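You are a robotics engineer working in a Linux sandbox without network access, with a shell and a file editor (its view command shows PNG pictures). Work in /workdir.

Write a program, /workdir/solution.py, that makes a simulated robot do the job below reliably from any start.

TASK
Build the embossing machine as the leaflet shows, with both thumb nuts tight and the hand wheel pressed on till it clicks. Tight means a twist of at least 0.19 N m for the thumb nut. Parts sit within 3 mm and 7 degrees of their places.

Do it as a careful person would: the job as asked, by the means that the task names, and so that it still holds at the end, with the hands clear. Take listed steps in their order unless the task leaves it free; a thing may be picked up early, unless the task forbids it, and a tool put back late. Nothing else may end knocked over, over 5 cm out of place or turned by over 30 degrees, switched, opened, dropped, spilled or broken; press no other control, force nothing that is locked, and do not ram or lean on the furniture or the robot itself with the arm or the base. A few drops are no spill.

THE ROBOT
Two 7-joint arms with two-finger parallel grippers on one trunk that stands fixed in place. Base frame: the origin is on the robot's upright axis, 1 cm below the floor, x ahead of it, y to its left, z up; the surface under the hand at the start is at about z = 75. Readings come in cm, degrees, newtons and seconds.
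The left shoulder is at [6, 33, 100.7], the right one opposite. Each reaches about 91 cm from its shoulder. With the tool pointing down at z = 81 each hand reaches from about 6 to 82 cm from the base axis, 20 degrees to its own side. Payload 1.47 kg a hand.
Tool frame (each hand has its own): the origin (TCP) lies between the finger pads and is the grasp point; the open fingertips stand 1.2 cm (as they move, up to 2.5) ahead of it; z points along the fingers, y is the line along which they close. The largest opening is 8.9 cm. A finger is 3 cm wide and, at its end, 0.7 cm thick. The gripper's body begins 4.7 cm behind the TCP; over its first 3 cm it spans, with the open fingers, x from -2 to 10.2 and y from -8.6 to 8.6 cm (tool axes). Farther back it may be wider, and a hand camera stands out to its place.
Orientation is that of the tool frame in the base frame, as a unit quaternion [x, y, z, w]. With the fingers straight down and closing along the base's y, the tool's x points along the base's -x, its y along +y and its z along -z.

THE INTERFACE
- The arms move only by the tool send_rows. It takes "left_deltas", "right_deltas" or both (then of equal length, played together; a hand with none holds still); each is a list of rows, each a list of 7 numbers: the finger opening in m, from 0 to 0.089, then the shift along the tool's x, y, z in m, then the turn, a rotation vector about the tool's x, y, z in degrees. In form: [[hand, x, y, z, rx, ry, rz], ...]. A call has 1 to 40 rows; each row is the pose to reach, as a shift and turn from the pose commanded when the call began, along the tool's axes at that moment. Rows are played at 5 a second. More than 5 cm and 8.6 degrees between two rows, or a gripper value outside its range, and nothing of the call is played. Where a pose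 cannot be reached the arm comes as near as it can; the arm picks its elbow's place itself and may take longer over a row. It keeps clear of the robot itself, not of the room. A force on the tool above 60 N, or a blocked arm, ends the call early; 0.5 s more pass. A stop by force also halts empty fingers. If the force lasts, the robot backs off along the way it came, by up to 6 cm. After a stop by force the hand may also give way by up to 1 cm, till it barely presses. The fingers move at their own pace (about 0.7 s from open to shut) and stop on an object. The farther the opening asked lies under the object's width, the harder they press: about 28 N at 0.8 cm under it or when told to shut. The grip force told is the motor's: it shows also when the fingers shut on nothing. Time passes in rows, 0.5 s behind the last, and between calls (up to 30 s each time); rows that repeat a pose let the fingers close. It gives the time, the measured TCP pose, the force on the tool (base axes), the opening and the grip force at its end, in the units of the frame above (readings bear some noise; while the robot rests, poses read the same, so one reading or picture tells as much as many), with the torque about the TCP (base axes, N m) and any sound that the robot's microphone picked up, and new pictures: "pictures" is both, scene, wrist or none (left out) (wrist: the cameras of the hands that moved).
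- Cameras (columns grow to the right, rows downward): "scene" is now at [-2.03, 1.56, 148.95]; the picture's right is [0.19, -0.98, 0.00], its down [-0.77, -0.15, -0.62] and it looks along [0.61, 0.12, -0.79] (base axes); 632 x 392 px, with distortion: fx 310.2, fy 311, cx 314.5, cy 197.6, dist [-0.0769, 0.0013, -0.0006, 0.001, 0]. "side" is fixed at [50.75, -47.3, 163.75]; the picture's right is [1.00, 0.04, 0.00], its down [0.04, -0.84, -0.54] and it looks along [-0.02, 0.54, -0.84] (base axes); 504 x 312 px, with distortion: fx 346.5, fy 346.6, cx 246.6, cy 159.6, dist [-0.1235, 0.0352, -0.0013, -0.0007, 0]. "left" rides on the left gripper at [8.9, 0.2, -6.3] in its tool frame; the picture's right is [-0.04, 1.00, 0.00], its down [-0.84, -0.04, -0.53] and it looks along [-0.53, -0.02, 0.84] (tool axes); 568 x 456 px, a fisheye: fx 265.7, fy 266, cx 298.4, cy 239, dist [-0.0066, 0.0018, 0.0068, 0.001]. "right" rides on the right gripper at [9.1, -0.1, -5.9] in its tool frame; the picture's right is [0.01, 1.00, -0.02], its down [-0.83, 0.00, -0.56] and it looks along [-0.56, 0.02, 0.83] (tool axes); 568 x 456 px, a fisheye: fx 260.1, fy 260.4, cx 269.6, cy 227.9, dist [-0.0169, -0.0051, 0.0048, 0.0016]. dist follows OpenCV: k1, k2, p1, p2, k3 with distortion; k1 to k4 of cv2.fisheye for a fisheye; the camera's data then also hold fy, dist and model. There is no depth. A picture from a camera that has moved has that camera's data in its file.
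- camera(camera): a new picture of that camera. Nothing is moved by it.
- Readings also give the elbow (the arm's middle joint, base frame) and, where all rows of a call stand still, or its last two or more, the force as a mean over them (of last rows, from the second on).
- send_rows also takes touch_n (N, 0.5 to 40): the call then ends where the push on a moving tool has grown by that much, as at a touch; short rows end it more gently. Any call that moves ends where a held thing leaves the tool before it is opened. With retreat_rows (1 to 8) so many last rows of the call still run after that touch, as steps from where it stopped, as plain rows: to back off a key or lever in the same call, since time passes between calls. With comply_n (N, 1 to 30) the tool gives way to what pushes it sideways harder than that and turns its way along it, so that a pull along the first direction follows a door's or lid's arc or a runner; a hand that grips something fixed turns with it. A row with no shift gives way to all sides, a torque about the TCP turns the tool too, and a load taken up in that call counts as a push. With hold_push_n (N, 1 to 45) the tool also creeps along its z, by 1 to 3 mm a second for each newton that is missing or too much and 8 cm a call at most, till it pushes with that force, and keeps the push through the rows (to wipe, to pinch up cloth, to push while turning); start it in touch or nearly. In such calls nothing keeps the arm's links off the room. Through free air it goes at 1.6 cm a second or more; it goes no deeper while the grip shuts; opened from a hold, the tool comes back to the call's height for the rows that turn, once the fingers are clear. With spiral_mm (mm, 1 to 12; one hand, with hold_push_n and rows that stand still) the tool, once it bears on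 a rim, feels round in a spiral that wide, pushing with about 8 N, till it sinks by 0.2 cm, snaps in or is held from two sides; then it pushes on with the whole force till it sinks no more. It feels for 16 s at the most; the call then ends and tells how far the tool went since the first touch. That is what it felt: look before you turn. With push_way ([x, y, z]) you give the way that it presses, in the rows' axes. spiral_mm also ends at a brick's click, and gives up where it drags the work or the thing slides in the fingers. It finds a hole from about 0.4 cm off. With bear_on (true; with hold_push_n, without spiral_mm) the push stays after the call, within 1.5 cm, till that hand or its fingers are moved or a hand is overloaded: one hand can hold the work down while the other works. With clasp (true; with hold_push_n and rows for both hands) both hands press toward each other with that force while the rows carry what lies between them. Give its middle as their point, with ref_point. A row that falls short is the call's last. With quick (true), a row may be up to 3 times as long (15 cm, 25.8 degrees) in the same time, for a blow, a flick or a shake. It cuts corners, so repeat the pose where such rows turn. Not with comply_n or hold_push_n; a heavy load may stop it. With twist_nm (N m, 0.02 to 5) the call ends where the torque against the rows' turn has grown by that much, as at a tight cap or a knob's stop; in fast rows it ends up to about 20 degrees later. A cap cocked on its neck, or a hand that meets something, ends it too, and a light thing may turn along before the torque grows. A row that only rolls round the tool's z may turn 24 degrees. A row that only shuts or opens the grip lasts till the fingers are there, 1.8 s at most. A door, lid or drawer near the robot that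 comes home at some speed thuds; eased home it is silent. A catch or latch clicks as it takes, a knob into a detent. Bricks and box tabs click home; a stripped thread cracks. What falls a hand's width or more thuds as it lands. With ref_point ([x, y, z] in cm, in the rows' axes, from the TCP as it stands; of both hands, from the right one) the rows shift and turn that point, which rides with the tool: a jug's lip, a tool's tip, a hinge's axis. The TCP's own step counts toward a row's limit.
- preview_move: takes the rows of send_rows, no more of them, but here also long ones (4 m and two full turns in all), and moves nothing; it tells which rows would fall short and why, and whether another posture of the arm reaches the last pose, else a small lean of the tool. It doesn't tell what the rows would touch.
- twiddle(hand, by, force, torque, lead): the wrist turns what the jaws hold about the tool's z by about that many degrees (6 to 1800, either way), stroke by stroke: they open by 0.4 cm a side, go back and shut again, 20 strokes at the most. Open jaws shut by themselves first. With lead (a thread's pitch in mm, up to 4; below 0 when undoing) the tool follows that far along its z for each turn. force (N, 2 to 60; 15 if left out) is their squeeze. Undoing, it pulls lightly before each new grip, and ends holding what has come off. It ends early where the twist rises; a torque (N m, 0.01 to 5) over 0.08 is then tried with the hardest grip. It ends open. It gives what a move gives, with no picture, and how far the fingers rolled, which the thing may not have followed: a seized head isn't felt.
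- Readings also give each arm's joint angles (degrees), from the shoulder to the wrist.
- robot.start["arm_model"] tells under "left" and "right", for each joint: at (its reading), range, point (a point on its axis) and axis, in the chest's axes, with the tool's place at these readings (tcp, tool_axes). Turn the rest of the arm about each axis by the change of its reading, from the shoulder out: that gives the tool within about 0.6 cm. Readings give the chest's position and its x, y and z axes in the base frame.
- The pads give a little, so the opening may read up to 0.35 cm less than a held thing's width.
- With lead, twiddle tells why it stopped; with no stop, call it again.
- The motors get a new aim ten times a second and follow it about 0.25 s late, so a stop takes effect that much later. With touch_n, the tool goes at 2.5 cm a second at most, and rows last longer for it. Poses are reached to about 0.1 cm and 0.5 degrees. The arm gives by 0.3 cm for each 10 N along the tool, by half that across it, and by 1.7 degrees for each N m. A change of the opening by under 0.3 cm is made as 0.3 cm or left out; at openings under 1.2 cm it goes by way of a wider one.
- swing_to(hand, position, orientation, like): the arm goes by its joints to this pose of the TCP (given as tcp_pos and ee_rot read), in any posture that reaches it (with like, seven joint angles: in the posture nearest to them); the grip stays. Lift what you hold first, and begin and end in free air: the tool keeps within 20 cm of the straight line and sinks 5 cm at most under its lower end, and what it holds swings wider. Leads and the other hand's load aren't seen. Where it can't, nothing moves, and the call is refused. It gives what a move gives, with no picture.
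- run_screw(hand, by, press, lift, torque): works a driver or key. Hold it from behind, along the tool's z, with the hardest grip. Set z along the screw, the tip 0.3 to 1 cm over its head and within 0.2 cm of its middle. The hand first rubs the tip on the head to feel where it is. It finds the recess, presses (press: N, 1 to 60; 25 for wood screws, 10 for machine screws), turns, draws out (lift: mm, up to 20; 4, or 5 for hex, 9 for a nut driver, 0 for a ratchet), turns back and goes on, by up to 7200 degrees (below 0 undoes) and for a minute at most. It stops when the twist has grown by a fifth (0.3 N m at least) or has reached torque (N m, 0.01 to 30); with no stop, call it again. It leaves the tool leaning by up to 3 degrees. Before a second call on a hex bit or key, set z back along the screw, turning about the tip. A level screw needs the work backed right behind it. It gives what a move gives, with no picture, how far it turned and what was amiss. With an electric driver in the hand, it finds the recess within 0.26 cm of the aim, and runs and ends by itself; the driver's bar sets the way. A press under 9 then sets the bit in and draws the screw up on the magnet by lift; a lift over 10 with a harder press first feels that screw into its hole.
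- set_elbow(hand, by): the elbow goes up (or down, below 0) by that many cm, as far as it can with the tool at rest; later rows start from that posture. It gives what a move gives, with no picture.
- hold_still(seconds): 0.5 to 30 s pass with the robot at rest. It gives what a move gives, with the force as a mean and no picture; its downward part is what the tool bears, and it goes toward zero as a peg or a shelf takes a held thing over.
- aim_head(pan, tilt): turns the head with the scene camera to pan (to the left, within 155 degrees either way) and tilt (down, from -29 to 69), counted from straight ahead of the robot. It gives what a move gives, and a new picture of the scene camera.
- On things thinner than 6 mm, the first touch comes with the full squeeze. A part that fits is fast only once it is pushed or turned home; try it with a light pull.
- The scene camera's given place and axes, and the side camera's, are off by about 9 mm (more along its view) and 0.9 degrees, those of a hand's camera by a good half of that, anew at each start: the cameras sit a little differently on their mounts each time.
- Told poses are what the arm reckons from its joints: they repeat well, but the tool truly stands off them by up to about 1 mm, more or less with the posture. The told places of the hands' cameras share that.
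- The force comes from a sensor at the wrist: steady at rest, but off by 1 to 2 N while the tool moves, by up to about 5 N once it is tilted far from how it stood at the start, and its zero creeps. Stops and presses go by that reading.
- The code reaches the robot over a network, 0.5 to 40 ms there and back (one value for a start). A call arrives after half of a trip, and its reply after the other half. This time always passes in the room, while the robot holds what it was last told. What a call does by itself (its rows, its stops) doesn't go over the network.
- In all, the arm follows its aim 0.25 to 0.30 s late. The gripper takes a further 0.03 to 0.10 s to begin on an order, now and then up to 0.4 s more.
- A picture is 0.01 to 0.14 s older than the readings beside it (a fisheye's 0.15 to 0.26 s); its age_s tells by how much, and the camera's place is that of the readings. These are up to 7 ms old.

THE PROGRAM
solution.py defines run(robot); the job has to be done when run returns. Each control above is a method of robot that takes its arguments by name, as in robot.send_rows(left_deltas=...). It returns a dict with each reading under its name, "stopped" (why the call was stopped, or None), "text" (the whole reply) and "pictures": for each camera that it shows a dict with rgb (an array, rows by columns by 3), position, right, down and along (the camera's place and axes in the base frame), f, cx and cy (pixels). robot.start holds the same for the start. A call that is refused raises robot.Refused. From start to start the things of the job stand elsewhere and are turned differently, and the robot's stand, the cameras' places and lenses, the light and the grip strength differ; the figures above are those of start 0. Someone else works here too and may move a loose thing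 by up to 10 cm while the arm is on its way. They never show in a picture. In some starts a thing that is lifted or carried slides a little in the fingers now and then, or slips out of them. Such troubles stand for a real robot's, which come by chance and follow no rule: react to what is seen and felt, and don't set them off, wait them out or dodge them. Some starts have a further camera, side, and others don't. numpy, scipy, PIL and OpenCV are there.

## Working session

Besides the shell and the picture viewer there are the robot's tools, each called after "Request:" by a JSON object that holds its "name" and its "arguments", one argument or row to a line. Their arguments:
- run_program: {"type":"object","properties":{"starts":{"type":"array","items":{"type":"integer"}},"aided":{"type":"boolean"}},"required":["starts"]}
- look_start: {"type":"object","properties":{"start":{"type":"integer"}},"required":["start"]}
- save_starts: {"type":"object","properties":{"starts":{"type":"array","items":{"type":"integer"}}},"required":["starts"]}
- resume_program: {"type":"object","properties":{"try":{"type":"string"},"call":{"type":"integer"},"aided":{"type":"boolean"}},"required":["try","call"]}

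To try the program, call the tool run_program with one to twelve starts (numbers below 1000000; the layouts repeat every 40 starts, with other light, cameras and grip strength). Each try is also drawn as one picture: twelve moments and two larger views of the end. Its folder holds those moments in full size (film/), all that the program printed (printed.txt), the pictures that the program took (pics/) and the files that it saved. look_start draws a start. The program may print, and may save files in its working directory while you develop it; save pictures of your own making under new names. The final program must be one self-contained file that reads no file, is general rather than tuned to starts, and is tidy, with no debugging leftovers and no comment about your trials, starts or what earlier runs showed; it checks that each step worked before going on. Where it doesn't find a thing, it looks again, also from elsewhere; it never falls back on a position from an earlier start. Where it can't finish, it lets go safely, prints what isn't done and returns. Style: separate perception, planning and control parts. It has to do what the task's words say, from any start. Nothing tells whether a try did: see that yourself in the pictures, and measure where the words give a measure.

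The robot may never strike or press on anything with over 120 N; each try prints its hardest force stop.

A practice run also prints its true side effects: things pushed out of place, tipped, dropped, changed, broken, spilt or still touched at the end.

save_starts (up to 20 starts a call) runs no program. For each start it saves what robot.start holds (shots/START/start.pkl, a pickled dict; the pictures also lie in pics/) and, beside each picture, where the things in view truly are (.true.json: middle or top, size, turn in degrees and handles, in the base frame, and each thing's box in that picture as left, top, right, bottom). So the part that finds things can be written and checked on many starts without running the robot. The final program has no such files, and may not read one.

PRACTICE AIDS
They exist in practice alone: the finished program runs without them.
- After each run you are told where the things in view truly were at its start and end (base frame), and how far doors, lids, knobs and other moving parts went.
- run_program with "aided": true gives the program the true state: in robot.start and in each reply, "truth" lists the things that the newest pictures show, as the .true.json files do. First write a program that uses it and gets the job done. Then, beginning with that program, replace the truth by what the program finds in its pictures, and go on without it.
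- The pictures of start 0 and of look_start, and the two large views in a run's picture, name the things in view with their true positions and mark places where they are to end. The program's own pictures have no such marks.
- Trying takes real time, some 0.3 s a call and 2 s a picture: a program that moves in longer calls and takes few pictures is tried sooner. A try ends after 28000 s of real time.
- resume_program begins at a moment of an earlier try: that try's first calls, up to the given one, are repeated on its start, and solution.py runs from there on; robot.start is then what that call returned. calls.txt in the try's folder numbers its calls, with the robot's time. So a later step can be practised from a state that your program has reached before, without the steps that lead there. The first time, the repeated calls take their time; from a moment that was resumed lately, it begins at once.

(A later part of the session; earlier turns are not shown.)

```bash
cd /workdir && cat src/h_bench.py
```

```text
# =====================================================================================================
# Control: moving about the table and looking at it
# =====================================================================================================

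TOLD_TABLE = 74.5
KIT = {"bridge": 1, "short roller": 2, "platform": 2, "wheel": 1, "block": 4, "nut": 2}


class Bench:
    """Both arms at the table, with what is known of it. One arm works while the other waits aside."""

    def __init__(self, robot):
        self.link = Link(robot)
        self.arms = {side: Arm(self.link, side) for side in ("left", "right")}
        self.world, self.parked = None, set()
        self.trails, self.astray = {}, []

    def other(self, arm):
        return self.arms["left" if arm.side == "right" else "right"]

    def nearest_arm(self, point):
        return min(self.arms.values(), key=lambda arm: norm(point - arm.reach.shoulder))

    def room(self, arm, headroom=0.0):
        """The clearance of the hand and its load, as a function of its pose."""
        other, opening = self.other(arm), max(arm.grip, arm.opening)
        things = [hand_at(other.pose, other.opening)] + (self.world.things() if self.world else [])
        floor = headroom + (self.world.table if self.world else TOLD_TABLE)
        loads = [arm.load] if arm.load else []
        return lambda pose: clearance([hand_at(pose, opening)] + [load.at(pose @ load.pose) for load in loads], things, floor)

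    def travel(self, arm, poses, headroom=0.0):
        """Goes to the first of the poses, in a posture from which the others can be reached."""
        posture, strain = arm.reach.posture(poses)
        if not np.isfinite(strain):
            posture, strain = arm.reach.posture(poses[:1])
        if not np.isfinite(strain):
            raise Trouble(f"the {arm.side} arm does not reach")
        arm.travel(poses[0], posture, self.room(arm, headroom), (self.world.table if self.world else TOLD_TABLE) + 10)

    def park(self, arm):
        if arm not in self.parked:
            place = np.array([32, 42 * np.sign(arm.reach.shoulder[1]), 112])
            yaw = arm.reach.bearing(place) + 180 - arm.reach.roll_sense * np.clip(arm.joints[6], -120, 120)
            self.travel(arm, [shift(*place) @ turn("z", yaw) @ TOOL_DOWN], 0 if self.world else 13)
            self.parked.add(arm)

    def go(self, arm, poses, headroom=0.0):
        self.park(self.other(arm))
        self.parked.discard(arm)
        self.travel(arm, poses, headroom)

    def views_by(self, arm, target, distances, slant, headroom=4.0, earlier=(), screens=()):
        """Pictures of the target from different sides, one for each distance from which the hand can look."""
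        views = []
        for distance in distances:
            pose = plan_view(arm.reach, arm.joints, target, self.room(arm, headroom), distance, slant,
                             [view.eye for view in list(earlier) + views], screens)
            if pose is not None:
                self.go(arm, [pose], headroom)
                views.append(arm.look())
        return views

    def views_of(self, arm, *request, screens=()):
        """Such pictures by this hand, wide open, or else by the other."""
        for hand in (arm, self.other(arm)):
            if not hand.load:
                hand.grip = WIDE_OPEN
            if views := self.views_by(hand, *request, screens=screens):
                return views
        raise Trouble("the hands find no place to look from")

    def scene_view(self, pan):
        for arm in self.arms.values():
            self.park(arm)
        return View(self.link.call("aim_head", pan=float(pan), tilt=47.0)["pictures"]["scene"])

    def survey(self):
        """Finds the frame, the leaflet, the boards and the parts."""
        for pan in (0, 25, -25):
            scene = self.scene_view(pan)
            frame, merit = find_frame_roughly(scene, TOLD_TABLE)
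            if merit > FRAME_SEEN:
                break
        else:
            raise Trouble("the frame is not to be seen")
        # Until the leaflet is found, the hands keep off the room behind the frame.
        world = self.world = World(frame, Body("leaflet", shift(23) @ shift(*frame.pose[:3, 3]) @ turn("z", -90)))
        frame_views = self.calibrate_hands()
        for pan in np.degrees(np.arctan2(*world.frame.pose[1::-1, 3])) + np.array([0, 12, -12]):
            scene = self.scene_view(pan)
            align_scene(scene, world.frame)
            world.leaflet = find_leaflet([scene] + frame_views, world.frame)[0]
            boards, merit = find_boards(scene, world.frame)
            note('boards', round(merit, 2))
            if merit > BOARD_SEEN:
                world.boards, world.loose, world.edge = boards, [], find_table_edge(scene, boards + [world.frame])
                if self.survey_board(1) and self.survey_board(0):
                    return
        raise Trouble("the boards with the parts are not to be seen")

    def survey_board(self, n):
        """Looks at a board from close by and finds the parts round it. Returns whether the board is there."""
        world, board = self.world, self.world.boards[n]
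        views = self.views_of(self.nearest_arm(board.middle), board.pose[:3, 3], (24, 24, 24), 18, 6.0)
        world.boards[n], merit = refit_board(board, views, [world.frame])
        note('board', round(merit, 2))
        if merit <= BOARD_SEEN:
            return False
        kinds = [kind for kind in KIT if (kind in ROLLER_BOARD_KINDS) == (board.kind == "roller board")]
        for kind in kinds:
            self.register(kind, views, board.pose[:3, 3], 9 if kind == "short roller" else 20)
        for kind in filter(self.missing, kinds):
            self.look_round(kind, board.middle)
        return True

    def calibrate_hands(self):
        """Looks at the frame with both hands. They keep well above it until it has been measured once."""
        views_by_hand = []
        for arm in self.arms.values():
            views_by_hand.append(views := [])
            for distance, headroom, arm.grip in ((26, 13, WIDE_OPEN), (23, 13, WIDE_OPEN), (18, 6, 4.0)):
                if headroom < STUD_TOP and len(views_by_hand) == 1:
                    self.measure_frame(views_by_hand)
                views += self.views_by(arm, self.world.frame.pose[:3, 3] + (0, 0, 4), [distance], 30, headroom, views)
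        self.measure_frame(views_by_hand)
        for arm, views in zip(self.arms.values(), views_by_hand):
            arm.mount_error = views[0].mount_error
        return sum(views_by_hand, [])

    def measure_frame(self, views_by_hand):
        """Finds the frame's place, the kit's scale and the table's height, and corrects the views for the cameras' mounts."""
        if not all(views_by_hand):
            raise Trouble("a hand finds no place to look from")
        for views in views_by_hand:
            mount_error = mount_from_pads(views)
            for view in views:
                view.correct(mount_error)
        frame, support = calibrate(find_frame_near(self.world.frame, views_by_hand[0]), views_by_hand)
        note('measured', round(support, 2), round(frame.scale, 3), off_truth(frame))
        if support < FRAME_CLEAR:
            raise Trouble("the frame could not be measured")
        self.world.frame, self.world.table = frame, frame.pose[2, 3]

    def missing(self, kind):
        kind = search_kind(kind)
        return KIT[kind] - sum(search_kind(part.kind) == kind for part in self.world.loose + self.world.fitted)

    def register(self, kind, views, centre, extent):
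        """Takes note of the missing parts of a kind that the views show round the centre."""
        world, count = self.world, self.missing(kind)
        fits = find_parts(search_kind(kind), RESTS[kind][:1], count, views, centre, extent, world)
        if len(RESTS[kind]) > 1 and sum(merit > PART_SEEN * (1.4 if part.radius < 3 else 1) for part, merit in fits) < count:
            fits = find_parts(kind, RESTS[kind], count, views, centre, extent, world)
        note('found', kind, [(round(float(m), 2), round(tilt(b.pose)), b.middle.round(1).tolist()) for b, m in fits])
        found = [body for body, merit in fits if merit > PART_SEEN * (0.6 if world.covered(body) else 1)]
        if kind.endswith("roller") and found and not any(part.kind == "long roller" for part in world.things()):
            longest, merit = ranked((roller, shaft_end_merit(roller, views, world.things())) for roller in found)[0]
            if merit > 0.2 or len(found) == count:
                found[found.index(longest)] = Body("long roller", longest.pose, longest.scale)
        world.loose += found

    def lose(self, kind, *places):
        """Takes note that a part has gone astray near these places."""
        self.trails[kind] = list(places) + self.trails.get(kind, [])[:4]
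        self.astray += [(kind, place) for place in places]

    def look_round(self, kind, place, slant=25, extent=15, screens=()):
        place = np.r_[place[:2], self.world.table + 1.0]
        try:
            self.register(kind, self.views_of(self.nearest_arm(place), place, (22, 22, 22), slant, 5.0, screens=screens), place, extent)
        except Trouble as trouble:
            print(f"looking for the {kind}: {trouble}")

    def review_neighbours(self, part, views):
        """Looks for the loose parts round this one that the views show to have been moved, the largest first."""
        world = self.world
        neighbours = [other for other in world.loose if 0 < norm(other.middle - part.middle) < other.radius + 10]
        for other in sorted(neighbours, key=lambda other: -other.radius):
            if has_left(other, views, world.things(but=other)):
                note('left its place', other.kind, off_truth(other))
                world.loose.remove(other)
                self.trails[other.kind] = [other.middle]
                self.look_round(other.kind, other.middle)

    def search(self, kind):
        """Looks for the parts that went astray; then, until one of this kind is known, under the platforms and all over the table."""
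        world = self.world
        while self.astray:
            lost, place = self.astray.pop(0)
            if self.missing(lost):
                self.look_round(lost, place)
        places = self.trails.get(kind, []) + [world.boards[kind not in ROLLER_BOARD_KINDS].middle, world.frame.middle]
        further = [place for place in places[0] + grid(90, 18) + (9, 9, 0)
                   if world.inside_edge(place) > -4 and norm((place - self.nearest_arm(place).reach.shoulder)[:2]) < 80]
        looks = [(place,) for place in places + sorted(further, key=lambda place: norm(place - places[0]))[:10]]
        if kind in ("block", "nut"):
            looks[len(places):len(places)] = [(part.middle, 60, 5, [part]) for part in world.loose if part.kind == "platform"]
        for look in looks:
            if not any(part.kind == kind for part in world.loose):
                self.look_round(kind, *look)
        if not any(part.kind == kind for part in world.loose):
            raise Trouble(f"no {kind} is to be seen")
```

```bash
cd /workdir && cat src/i_job.py
```

```text
# =====================================================================================================
# Control: taking parts and putting them down
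# =====================================================================================================

TOUCH, PUSH, PULL = 4.0, 6.0, 12.0
HEAVIEST_ROLLER, HEAVIEST_FITTING = 4.2, 2.4


class Handler:
    """Takes loose parts, puts them down, and slides the frame."""

    def __init__(self, bench):
        self.bench, self.world = bench, bench.world
        self.planner = Planner(self.world, {side: arm.reach for side, arm in bench.arms.items()})
        self.taken_from = None

    def sight_frame(self, views):
        """Fits the frame to the views anew, farther off if it is not clear near its known place. Returns whether they show it."""
        frame, support = refit_frame(self.world, views, self.world.frame.pose)
        note('frame', round(support, 2), to_step(inv(self.world.frame.pose) @ frame.pose), off_truth(frame))
        if support < FRAME_CLEAR:
            moved, merit = find_moved_frame(self.world, views)
            note('frame moved?', round(merit, 2), to_step(inv(self.world.frame.pose) @ moved.pose), off_truth(moved))
            if merit > support + 0.1:
                frame, support = moved, merit
        if support > FRAME_SEEN:
            self.world.frame = frame
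        return support > FRAME_SEEN

    def find_frame(self, arm):
        world = self.world
        frame, support = find_moved_frame(world, self.bench.views_of(arm, world.frame.middle, (24, 24), 25, 14.0))
        note('frame wide', round(support, 2), to_step(inv(world.frame.pose) @ frame.pose), off_truth(frame))
        if support < 0.8 * FRAME_SEEN:
            raise Trouble("the frame is not to be seen")
        world.frame = frame

    def sight(self, arm, part, views, refit=refit_part):
        """The part as the views show it. One that is no longer there is looked for later."""
        world = self.world
        if part is world.frame:
            if not self.sight_frame(views):
                self.find_frame(arm)
            if gap(part.pose, world.frame.pose)[0] > 1:
                raise Trouble("the frame has been moved")
            return world.frame
        self.bench.review_neighbours(part, views)
        world.loose.remove(part)
        seen, merit = refit(part, views, world)
        note('sight', part.kind, round(merit, 2), to_step(inv(part.pose) @ seen.pose), off_truth(seen))
        if world.covered(part):
            seen = part
        elif merit < 0.8 * PART_SEEN or has_left(seen, views, world.things()):
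            self.bench.lose(part.kind, part.middle)
            raise Trouble(f"the {part.kind} is not where it was")
        world.loose.append(seen)
        return seen

    def inspect(self, arm, part):
        """The part seen from close by, and the views of it."""
        views = self.bench.views_of(arm, part.middle, [14 + part.radius] * 2, 25, screens=self.world.things(but=part))
        return self.sight(arm, part, views, review_part), views

    def close_on(self, arm, part, plan, views):
        """Brings the open fingers round the part and shuts them. Returns the part as last seen, and the free hand's force."""
        tool = part.pose @ plan.grasp.hold
        arm.grip = plan.opening
        self.bench.go(arm, [backed_off(tool, part), tool])
        part = self.sight(arm, part, views + [arm.look()])
        tool = part.pose @ plan.grasp.hold
        if gap(arm.pose, backed_off(tool, part))[0] > 2:
            self.bench.go(arm, [backed_off(tool, part), tool])
        idle = arm.force
        for pace in (0.4, 0.15):
            if not arm.follow([backed_off(tool, part), tool @ shift(z=-0.3)], pace=pace, touch_n=TOUCH, rest=2)["stopped"]:
                arm.move(tool, pace=0.15, touch_n=TOUCH, rest=2)
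            if gap(arm.pose, tool)[0] < 0.3 or norm(arm.force - idle) > TOUCH / 2:
                break
        self.world.failed_grips.append(tool)
        if gap(arm.pose, tool)[0] > 0.3:
            arm.move(backed_off(arm.pose, part), pace=1.0)
            raise Trouble(f"the fingers met something on their way to the {part.kind}")
        if not arm.shut_on(plan.grasp.width):
            self.let_go(arm, part, plan.opening)
            raise Trouble(f"the fingers missed the {part.kind}")
        self.world.failed_grips.pop()
        return part, idle

    def pick(self, part, plan, views):
        arm = self.bench.arms[plan.side]
        part, idle = self.close_on(arm, part, plan, views)
        self.world.loose.remove(part)
        self.taken_from = part.middle
        arm.load = part.at(inv(plan.grasp.carried))
        arm.load_width = arm.opening - SPAN_PER_DEGREE * gap(plan.grasp.hold, plan.grasp.carried)[1]
        way = [pose @ inv(part.pose) @ arm.pose for pose in way_out(part)]
        start, stopped = arm.pose, arm.follow(way, pace=0.5, touch_n=PULL, rest=2)["stopped"]
        self.check_hold(arm)
        note('weight', part.kind, round((idle - arm.force)[2], 2))
        if stopped or (idle - arm.force)[2] > (HEAVIEST_ROLLER if part.kind.endswith("roller") else HEAVIEST_FITTING):
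            arm.move(start, pace=0.3, touch_n=PULL, rest=1)
            self.world.failed_grips.append(start)
            self.world.loose.append(arm.held)
            self.let_go(arm, part, plan.opening)
            raise Trouble(f"the {part.kind} is caught")
        return arm

    def holds(self, arm):
        """Whether the hand still has a load. One that it has lost is looked for later."""
        if arm.load and arm.opening < arm.load_width - 0.4:
            self.bench.lose(arm.load.kind, arm.pose[:3, 3], self.taken_from)
            arm.load = None
        return arm.load is not None

    def check_hold(self, arm):
        if not self.holds(arm):
            raise Trouble("the part slipped out of the fingers")

    def sight_load(self, arm):
        """Sees how the part sits in the fingers. Returns the view, and whether it shows the part."""
        self.check_hold(arm)
        view = arm.look()
        load, support = refit_load(arm.load, [view], self.world.things())
        note('load', round(support, 2), to_step(inv(arm.load.pose) @ load.pose), off_truth(load.at(arm.pose @ load.pose)))
        if support > LOAD_SEEN:
            arm.load = load
            view.riders[-1] = arm.held
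        return view, support > LOAD_SEEN

    def let_go(self, arm, part, opening=None):
        arm.set_grip(opening or arm.opening + 0.8)
        arm.load = None
        arm.move(backed_off(arm.pose, part), pace=0.7, rest=1)

    def put_down(self, arm, goal):
        tool = goal @ inv(arm.load.pose)
        self.bench.go(arm, [shift(z=2.0) @ tool, tool])
        self.sight_load(arm)
        if gap(tool, goal @ inv(arm.load.pose))[1] < 15:
            tool = goal @ inv(arm.load.pose)
        arm.follow([shift(z=1.0) @ tool, shift(z=-0.8) @ tool], pace=0.15, touch_n=TOUCH)
        part = laid_flat(arm.held, arm.load.at(goal).probes[:, 2].min())
        self.world.loose.append(part)
        self.let_go(arm, part)

    def free_hands(self):
        """Puts down what the hands still hold: on a free spot, or else on what is right below."""
        for arm in self.bench.arms.values():
            if self.holds(arm):
                goal = self.planner.aside(arm.side, arm.held, inv(arm.load.pose), arm.load_width)
                if goal is not None:
                    self.put_down(arm, goal)
                else:
                    arm.move(shift(z=self.world.table - arm.pose[2, 3]) @ arm.pose, pace=0.3, touch_n=TOUCH)
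                    self.world.loose.append(arm.held)
                    self.let_go(arm, arm.held)

    def fetch(self, seat):
        """Takes a part for the seat in a grasp in which it can go in. Returns the arm, and the part's place."""
        bench, planner = self.bench, self.planner
        for _ in range(5):
            bench.search(seat.kind)
            part, plan = planner.next_part(seat)
            part, views = self.inspect(bench.arms[plan.side] if plan else bench.nearest_arm(part.middle), part)
            if plan := planner.to_seat(part, seat):
                return self.pick(part, plan, views), seat.poses[plan.goal]
            move = None
            if planner.can_take(part):
                move = planner.to_better_place(part, seat)
            elif other := planner.in_the_way(part):
                shunned, (part, views) = part.middle, self.inspect(bench.nearest_arm(other.middle), other)
                move = planner.to_spots(part, planner.free_spots(part, shunned))
            if not move:
                break
            self.put_down(self.pick(part, move[0], views), move[1])
        raise Trouble(f"there is no way to take the {seat.name} to its place")

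    def slide_frame(self, goal):
        world, plan = self.world, self.planner.frame_slide(goal)
        if plan:
            arm = self.bench.arms[plan.side]
            frame = self.close_on(arm, world.frame, plan, [])[0]
            hold = inv(frame.pose) @ arm.pose
            relief = shift(z=0.1 * (norm(hold[:2, 3]) < 3))
            arm.follow([relief @ between(frame.pose, goal, share) @ hold for share in np.linspace(0, 1, 11)] + [goal @ hold],
                       pace=0.6, spin=2.5, rest=2)
            reached = arm.pose @ inv(hold)
            world.frame = frame.at(shift(*reached[:2, 3], world.table) @ turn("z", heading(reached)))
            self.let_go(arm, frame, plan.opening)
            if not self.sight_frame(self.bench.views_of(arm, world.frame.middle, [20], 30)):
                self.find_frame(arm)


# =====================================================================================================
# Control: fitting the parts
# =====================================================================================================

# Twists of a nut, in N m: when it meets the bridge, when it is safely over the 0.19 asked for, and the one aimed at.
SNUG, TIGHT, WELL_TIGHT = 0.12, 0.23, 0.32
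# A finger could jam between a nut and the bridge's handle, so they keep within these angles past the handle.
STROKE_START, STROKE_END = 41, 135
HOLD_DOWN, HARDEST_PRESS = (9.0, 12.0, 15.0), 50.0
LIKELY, SURELY = 0.25, 0.4
IN_SEAT, ON_STUD = 0.45, 1.2


def nudges(kind):
    """The shifts and the turn by which a part is tried aside, the likeliest first. A platform's place is least sure."""
    steps = grid(0.48, 0.12, (0, -1.5, 1.5))[::-1]
    weights = (1.0, 0.55, 0.09) if kind == "platform" else (1.0, 1.05, 1.0)
    return steps[np.argsort(norm(steps * weights, axis=1), kind="stable")[:21]]


class Builder(Handler):
    """Fits the parts, one after the other."""

    def __init__(self, bench):
        super().__init__(bench)
        self.open_seats = leaflet_seats(self.world.scale)
        self.tried_place, self.felt = None, False

    def station_frame(self, seat):
        """Slides the frame to where the arms reach the seat; up to the last nut one place serves for all."""
        count = max(1, sum(other.kind not in ("platform", "wheel") for other in self.open_seats))
        due, later = self.open_seats[:count], self.open_seats[count:]
        if seat.kind in ("long roller", "wheel") or self.planner.station_cost(self.world.frame.pose[None], [seat])[0] > 2.0:
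            goal = self.planner.station(due, later)
            if goal is not None:
                self.slide_frame(goal)

    def tool_for(self, arm, place, offset=(0, 0, 0)):
        """The tool's pose that brings its load to a place in the frame."""
        return self.world.frame.pose @ shift(*offset) @ place @ inv(arm.load.pose)

    def shortfall(self, arm, place):
        """Where the held part is against its place, in the frame's axes."""
        return (inv(self.world.frame.pose) @ arm.held.pose)[:3, 3] - place[:3, 3]

    def line_up(self, arm, seat, place):
        """Carries the part to the start of its way in, and corrects its pose by the hand's camera."""
        views, known, searched = [], self.world.frame, False
        for looks in range(8):
            hover, home = self.tool_for(arm, place, seat.way[0]), self.tool_for(arm, place)
            if self.planner.room(home, arm.load_width, self.world.things()) < -0.1:
                raise Trouble("the part has shifted too far in the fingers")
            distance, angle = gap(arm.pose, hover)
            if distance > 7 or angle > 25 or not looks:
                self.bench.go(arm, [shift(z=2.5 if arm.reach.slack(shift(z=2.5) @ hover) > 1 else 0.5) @ hover, hover, home])
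            else:
                arm.move(hover, pace=1.0, rest=2)
                if distance < 0.1 + 0.03 * looks and angle < 1.2 + 0.2 * looks:
                    return
            view, load_seen = self.sight_load(arm)
            if looks and not load_seen:
                raise Trouble("the part is not seen in the fingers")
            # A platform hides most of the frame, so what was seen of it before counts as well.
            views = (views[-1:] if seat.kind == "platform" else []) + [view]
            if not self.sight_frame(views) and not searched:
                views, searched = [], True
                self.find_frame(arm)
            if seat.kind == "platform" and near(known.pose, self.world.frame.pose, 0.4, 2.5):
                self.world.frame = known.at(between(known.pose, self.world.frame.pose, 0.5))
        raise Trouble("the part can't be lined up")

    def lower(self, arm, seat, place):
        """Lowers the part until it bears; where it catches on the way, tries again a little aside."""
        way = np.vstack([seat.way, (0, 0, -0.5)])
        height, leeway = way[0, 2], self.world.scale * (1.0 if seat.kind == "nut" else 0.33)
        for x, y, yaw in nudges(seat.kind):
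            if x or y or yaw:
                arm.move(shift(z=0.4) @ arm.pose, pace=0.3, rest=1)
                height = self.shortfall(arm, place)[2]
            here = [np.interp(-height, -way[:, 2], column) for column in way.T]
            offsets = np.vstack([here, way[way[:, 2] < height]]) + (x, y, 0)
            start, *onward = (self.tool_for(arm, place @ turn("z", yaw), offset) for offset in offsets)
            arm.move(start, pace=0.2, rest=2)
            arm.follow(onward, pace=0.18, touch_n=PUSH, rest=1)
            note('lower', f'({x:g}, {y:g}' + (f', {yaw:g})' if yaw else ')'), self.shortfall(arm, place))
            self.check_hold(arm)
            if self.shortfall(arm, place)[2] < leeway:
                return True
        self.withdraw(arm, seat, place)
        return False

    def withdraw(self, arm, seat, place):
        """Draws a part that did not go in straight back."""
        outward = np.eye(3)[seat.way[0].argmax()]
        distance = (seat.way[0] - self.shortfall(arm, place)) @ outward
        if arm.move(shift(*self.world.frame.pose[:3, :3] @ outward * distance) @ arm.pose, pace=0.4, touch_n=PULL, rest=1)["stopped"]:
            self.check_hold(arm)
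            self.let_go(arm, arm.held)
            raise Trouble(f"the {seat.name} does not come out again")

    # ----- the thumb nuts

    def past_handle(self, tool):
        """How far, within half a turn, the fingers at the nut have rolled past the bridge's handle."""
        x, y = self.world.frame.pose[:2, :2] @ (STUD - HANDLE)
        return (np.degrees(np.arctan2(y, x)) - heading(tool) - 90) % 180

    def round_nut(self, yaw):
        """The tool's pose, with that heading, in which the fingertips stand round the nut's top once it is down."""
        nut = self.world.fitted[-1]
        return shift(*nut.pose[:3, 3]) @ shift(z=1.02 + finger_tip(NUT_WIDTH * nut.scale)) @ turn("z", yaw + 180) @ TOOL_DOWN

    def grip_nut(self, arm):
        """Winds the open fingers back by whole flats and grips the nut. Returns what the twist read before they shut."""
        arm.roll(-NUT_FLAT * ((self.past_handle(arm.pose) - STROKE_START) // NUT_FLAT), 22)
        tool, idle = self.round_nut(heading(arm.pose)), arm.twist
        arm.move(tool, pace=0.4, touch_n=TOUCH, rest=2)
        if gap(arm.pose, tool)[0] > 0.15:
            arm.move(tool, pace=0.2, touch_n=TOUCH, rest=2)
        idle = (idle + arm.twist) / 2
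        if gap(arm.pose, tool)[0] > 0.3 or not arm.shut_on(NUT_WIDTH * self.world.scale):
            raise Trouble("the fingers missed the nut")
        return idle

    def release_nut(self, arm):
        arm.set_grip(NUT_WIDTH * self.world.scale + 0.8)

    def run_down(self, arm):
        """Turns the nut stroke by stroke until a light twist stops the wrist."""
        for _ in range(60):
            self.grip_nut(arm)
            start = arm.pose
            reply = arm.roll(STROKE_END - self.past_handle(start), 18, hold_push_n=3.0, twist_nm=SNUG)
            stopped = "torque" in (reply["stopped"] or "") and start[2, 3] - arm.pose[2, 3] < 0.6
            note('stroke', round(self.past_handle(start)), round(self.past_handle(arm.pose)), to_step(inv(start) @ arm.pose)[:3], arm.joints[[2, 6]], arm.opening, arm.force, stopped)
            self.release_nut(arm)
            if stopped:
                return
        raise Trouble("the nut does not come down")

    def twist_on(self, arm, push):
        """Turns the nut on in small steps while the twist grows, pressing down so that the frame does not turn along.

        Returns the greatest twist that two steps in a row have shown.
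        """
        self.sight_frame([arm.look()])
        idle = self.grip_nut(arm)
        height, twists, held = arm.pose[2, 3], [0.0], [0.0]
        while self.past_handle(arm.pose) < STROKE_END - 3 and max(held) < WELL_TIGHT:
            arm.roll(2.5, 2.5, wait=0 if twists[1:] else 4, hold_push_n=push)
            if height - arm.pose[2, 3] > 0.6:
                break
            twists.append(arm.twist - idle)
            held.append(np.mean(twists[-2:]))
            if max(held) >= SNUG and len(held) - np.argmax(held) > 5:
                break
        note('twist', push, round(idle, 2), np.array(twists[1:]), round(self.past_handle(arm.pose)), round(height - arm.pose[2, 3], 2), arm.opening)
        self.release_nut(arm)
        return max(held)

    def turn_down(self, arm):
        """Runs the nut down and tightens it."""
        for _ in range(3):
            self.run_down(arm)
            twist = 0.0
            for push, enough in zip(HOLD_DOWN, np.linspace(WELL_TIGHT, TIGHT, len(HOLD_DOWN))):
                twist = max(twist, self.twist_on(arm, push))
                if twist >= enough:
                    print(f"The nut is tightened to {twist:.2f} N m.")
                    return
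                if twist < SNUG:
                    break
        raise Trouble("the nut does not tighten")

    def fasten(self, seat):
        """Screws down the nut that sits on its stud."""
        def effort(arm, way):
            return arm.reach.posture(way)[1] + np.dot(gap(arm.pose, way[0]), (0.05, 0.003))

        world, ways = self.world, []
        for flat in range(0, 360, NUT_FLAT):
            tool = self.round_nut(heading(world.fitted[-1].pose) + flat)
            if 0 <= (past := self.past_handle(tool) - STROKE_START) < NUT_FLAT:
                ways.append([shift(z=2.2) @ tool] + [tool @ turn("z", roll - past) for roll in (0, 60, 120)])
        arm, way = min(itertools.product(self.bench.arms.values(), ways), key=lambda pair: effort(*pair))
        self.release_nut(arm)
        self.bench.go(arm, way)
        try:
            self.turn_down(arm)
        finally:
            self.release_nut(arm)
            arm.move(shift(z=way[0][2, 3] + 1.0 - arm.pose[2, 3]) @ arm.pose, pace=0.7, rest=1)
        self.sight_frame([arm.look()])
        self.tried_place = shift(*seat.poses[0][:3, 3]) @ turn("z", heading(arm.pose) - heading(world.frame.pose))

    # ----- the hand wheel

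    def slide_on(self, arm, seat, place):
        """Slides the wheel onto its shaft as far as its catch."""
        for y, z, _ in nudges(seat.kind):
            depth = min(self.shortfall(arm, place)[0] + 0.4, seat.way[0, 0])
            arm.move(self.tool_for(arm, place, (depth, y, z)), pace=0.2, rest=2)
            arm.move(self.tool_for(arm, place, (-0.6, y, z)), pace=0.1, touch_n=PUSH, rest=1)
            note('slide on', f'({y:g}, {z:g})', self.shortfall(arm, place))
            self.check_hold(arm)
            if self.shortfall(arm, place)[0] < 0.8:
                return True
        return False

    def squeeze(self, arm, brace):
        """Presses both hands toward each other along the shaft until the wheel clicks, and eases off again."""
        def step(distance):
            link.call("send_rows", **{
                f"{hand.side}_deltas": hand.rows([shift(*sense * share * distance * along) @ hand.pose for share in (0.5, 1, 1, 1)])
                for hand, sense in ((arm, -1), (brace, 1))})

        link, along, steps = self.bench.link, self.world.frame.pose[:3, 0], 0
        idle = arm.force @ along
        while not link.clicked and steps < 25 and arm.force @ along - idle < HARDEST_PRESS:
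            step(0.1)
            steps += 1
            note('squeeze', arm.force @ self.world.frame.pose[:3, :3], carry(inv(self.world.frame.pose), [arm.held.pose[:3, 3], brace.pose[:3, 3]]).ravel(), link.reply.get("heard"))
        for _ in range(steps):
            if arm.force @ along - idle > 2.0:
                step(-0.1)
        return link.clicked

    def press_on(self, arm, seat, place):
        """Presses the wheel onto the lower roller's shaft, while the other hand backs the shaft's far end."""
        bench, brace, scale = self.bench, self.bench.other(arm), self.world.scale
        clear, close = (self.world.frame.pose @ bracing(scale, distance) for distance in (1.5, 0.15))
        brace.grip = SHUT
        bench.parked.discard(brace)
        bench.travel(brace, [clear, close])
        brace.move(close, pace=0.15, touch_n=3.0, rest=1)
        bench.link.clicked = False
        clicked = self.slide_on(arm, seat, place) and self.squeeze(arm, brace)
        brace.move(clear @ inv(close) @ brace.pose, pace=0.5)
        if not clicked:
            self.withdraw(arm, seat, place)
        return clicked

    # ----- one step of the leaflet

    def insert(self, arm, seat, place):
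        if seat.kind == "wheel":
            return self.press_on(arm, seat, place)
        return self.lower(arm, seat, place)

    def fit(self, seat):
        """Brings a part into its seat and lets go of it."""
        self.station_frame(seat)
        arm, place = self.fetch(seat)
        self.tried_place, self.felt = place, False
        for _ in range(2):
            self.line_up(arm, seat, place)
            checkpoint(self, seat.name + ' hover', arm.side, place)
            if self.insert(arm, seat, place):
                self.felt = True
                self.let_go(arm, arm.held)
                return
        raise Trouble(f"the {seat.name} does not go in")

    def sits(self, seat, leeway):
        """Looks whether a part sits in the seat, and takes note of it. One that was felt to go in may show less clearly."""
        bench, world = self.bench, self.world
        world.built.pop(seat.name, None)
        part = Body(seat.kind, self.tried_place, world.scale)
        target, way_in = carry(world.frame.pose, part.middle), np.diag(seat.way[0])[seat.way[0].argmax()]
        arm = min(bench.arms.values(), key=lambda hand: norm(hand.pose[:3, 3] - target))
        views = [arm.look()] if self.felt and norm(arm.pose[:3, 3] - target) < 10 else []
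        for thorough in ((False, True) if views else (True,)):
            if thorough:
                views += bench.views_of(arm, target, [14 + part.radius] * 2, 30)
            if not self.sight_frame(views) and thorough:
                self.find_frame(arm)
            due = part.at(world.frame.pose @ part.pose)
            seen, merit = find_seated(due, world.frame.pose[:3, :3] @ way_in, views, [world.frame] + world.fitted)
            note('sits', round(merit, 2), (seen.middle - due.middle) @ world.frame.pose[:3, :3], to_step(inv(due.pose) @ seen.pose)[3:], off_truth(due))
            if merit > (LIKELY if self.felt else SURELY):
                world.loose = [other for other in world.loose if not overlap(seen, other)]
                if norm(seen.middle - due.middle) < leeway and tilt(inv(due.pose) @ seen.pose) < (8 if part.radius < 3 else 5):
                    world.built[seat.name] = part
                    return True
                if thorough:
                    world.loose.append(seen)
        if self.felt:
            bench.lose(seat.kind, target)
        return False

    def complete(self, seat):
        """Does one step of the leaflet, going on from wherever an earlier attempt ended."""
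        checkpoint(self, seat.name)
        self.free_hands()
        leeway = ON_STUD if seat.kind == "nut" else IN_SEAT
        unpressed = seat.kind == "wheel" and not self.felt
        if self.tried_place is None or not self.sits(seat, 0.0 if unpressed else leeway):
            self.fit(seat)
            if not self.sits(seat, leeway):
                raise Trouble("the part is not seen in its seat")
        if seat.kind == "nut":
            self.fasten(seat)
            if not self.sits(seat, IN_SEAT):
                raise Trouble("the nut is not seen down on the bridge")

    def draw_back(self):
        """Slides the machine away from the table's edge, if it stands too near it."""
        goal = self.planner.station([], [])
        if goal is not None:
            self.slide_frame(goal)

    def build(self):
        persist = self.bench.link.persist
        while self.open_seats and persist(self.open_seats[0].name, lambda: self.complete(self.open_seats[0]), 12):
            self.open_seats, self.tried_place = self.open_seats[1:], None
            self.world.keep_loose({seat.kind for seat in self.open_seats})
        persist("letting go", self.free_hands, 3)
        checkpoint(self, 'built')
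        persist("drawing the machine back", self.draw_back, 2)


def run(robot):
    bench, undone = Bench(robot), leaflet_seats(1.0)
    if bench.link.persist("looking at the table", bench.survey, 3):
        builder = Builder(bench)
        builder.build()
        undone = builder.open_seats
    for arm in bench.arms.values():
        bench.link.persist("clearing the hands", lambda: bench.park(arm), 3)
    print("Not done: " + ", ".join(seat.name for seat in undone) if undone else "The machine is built.")
```

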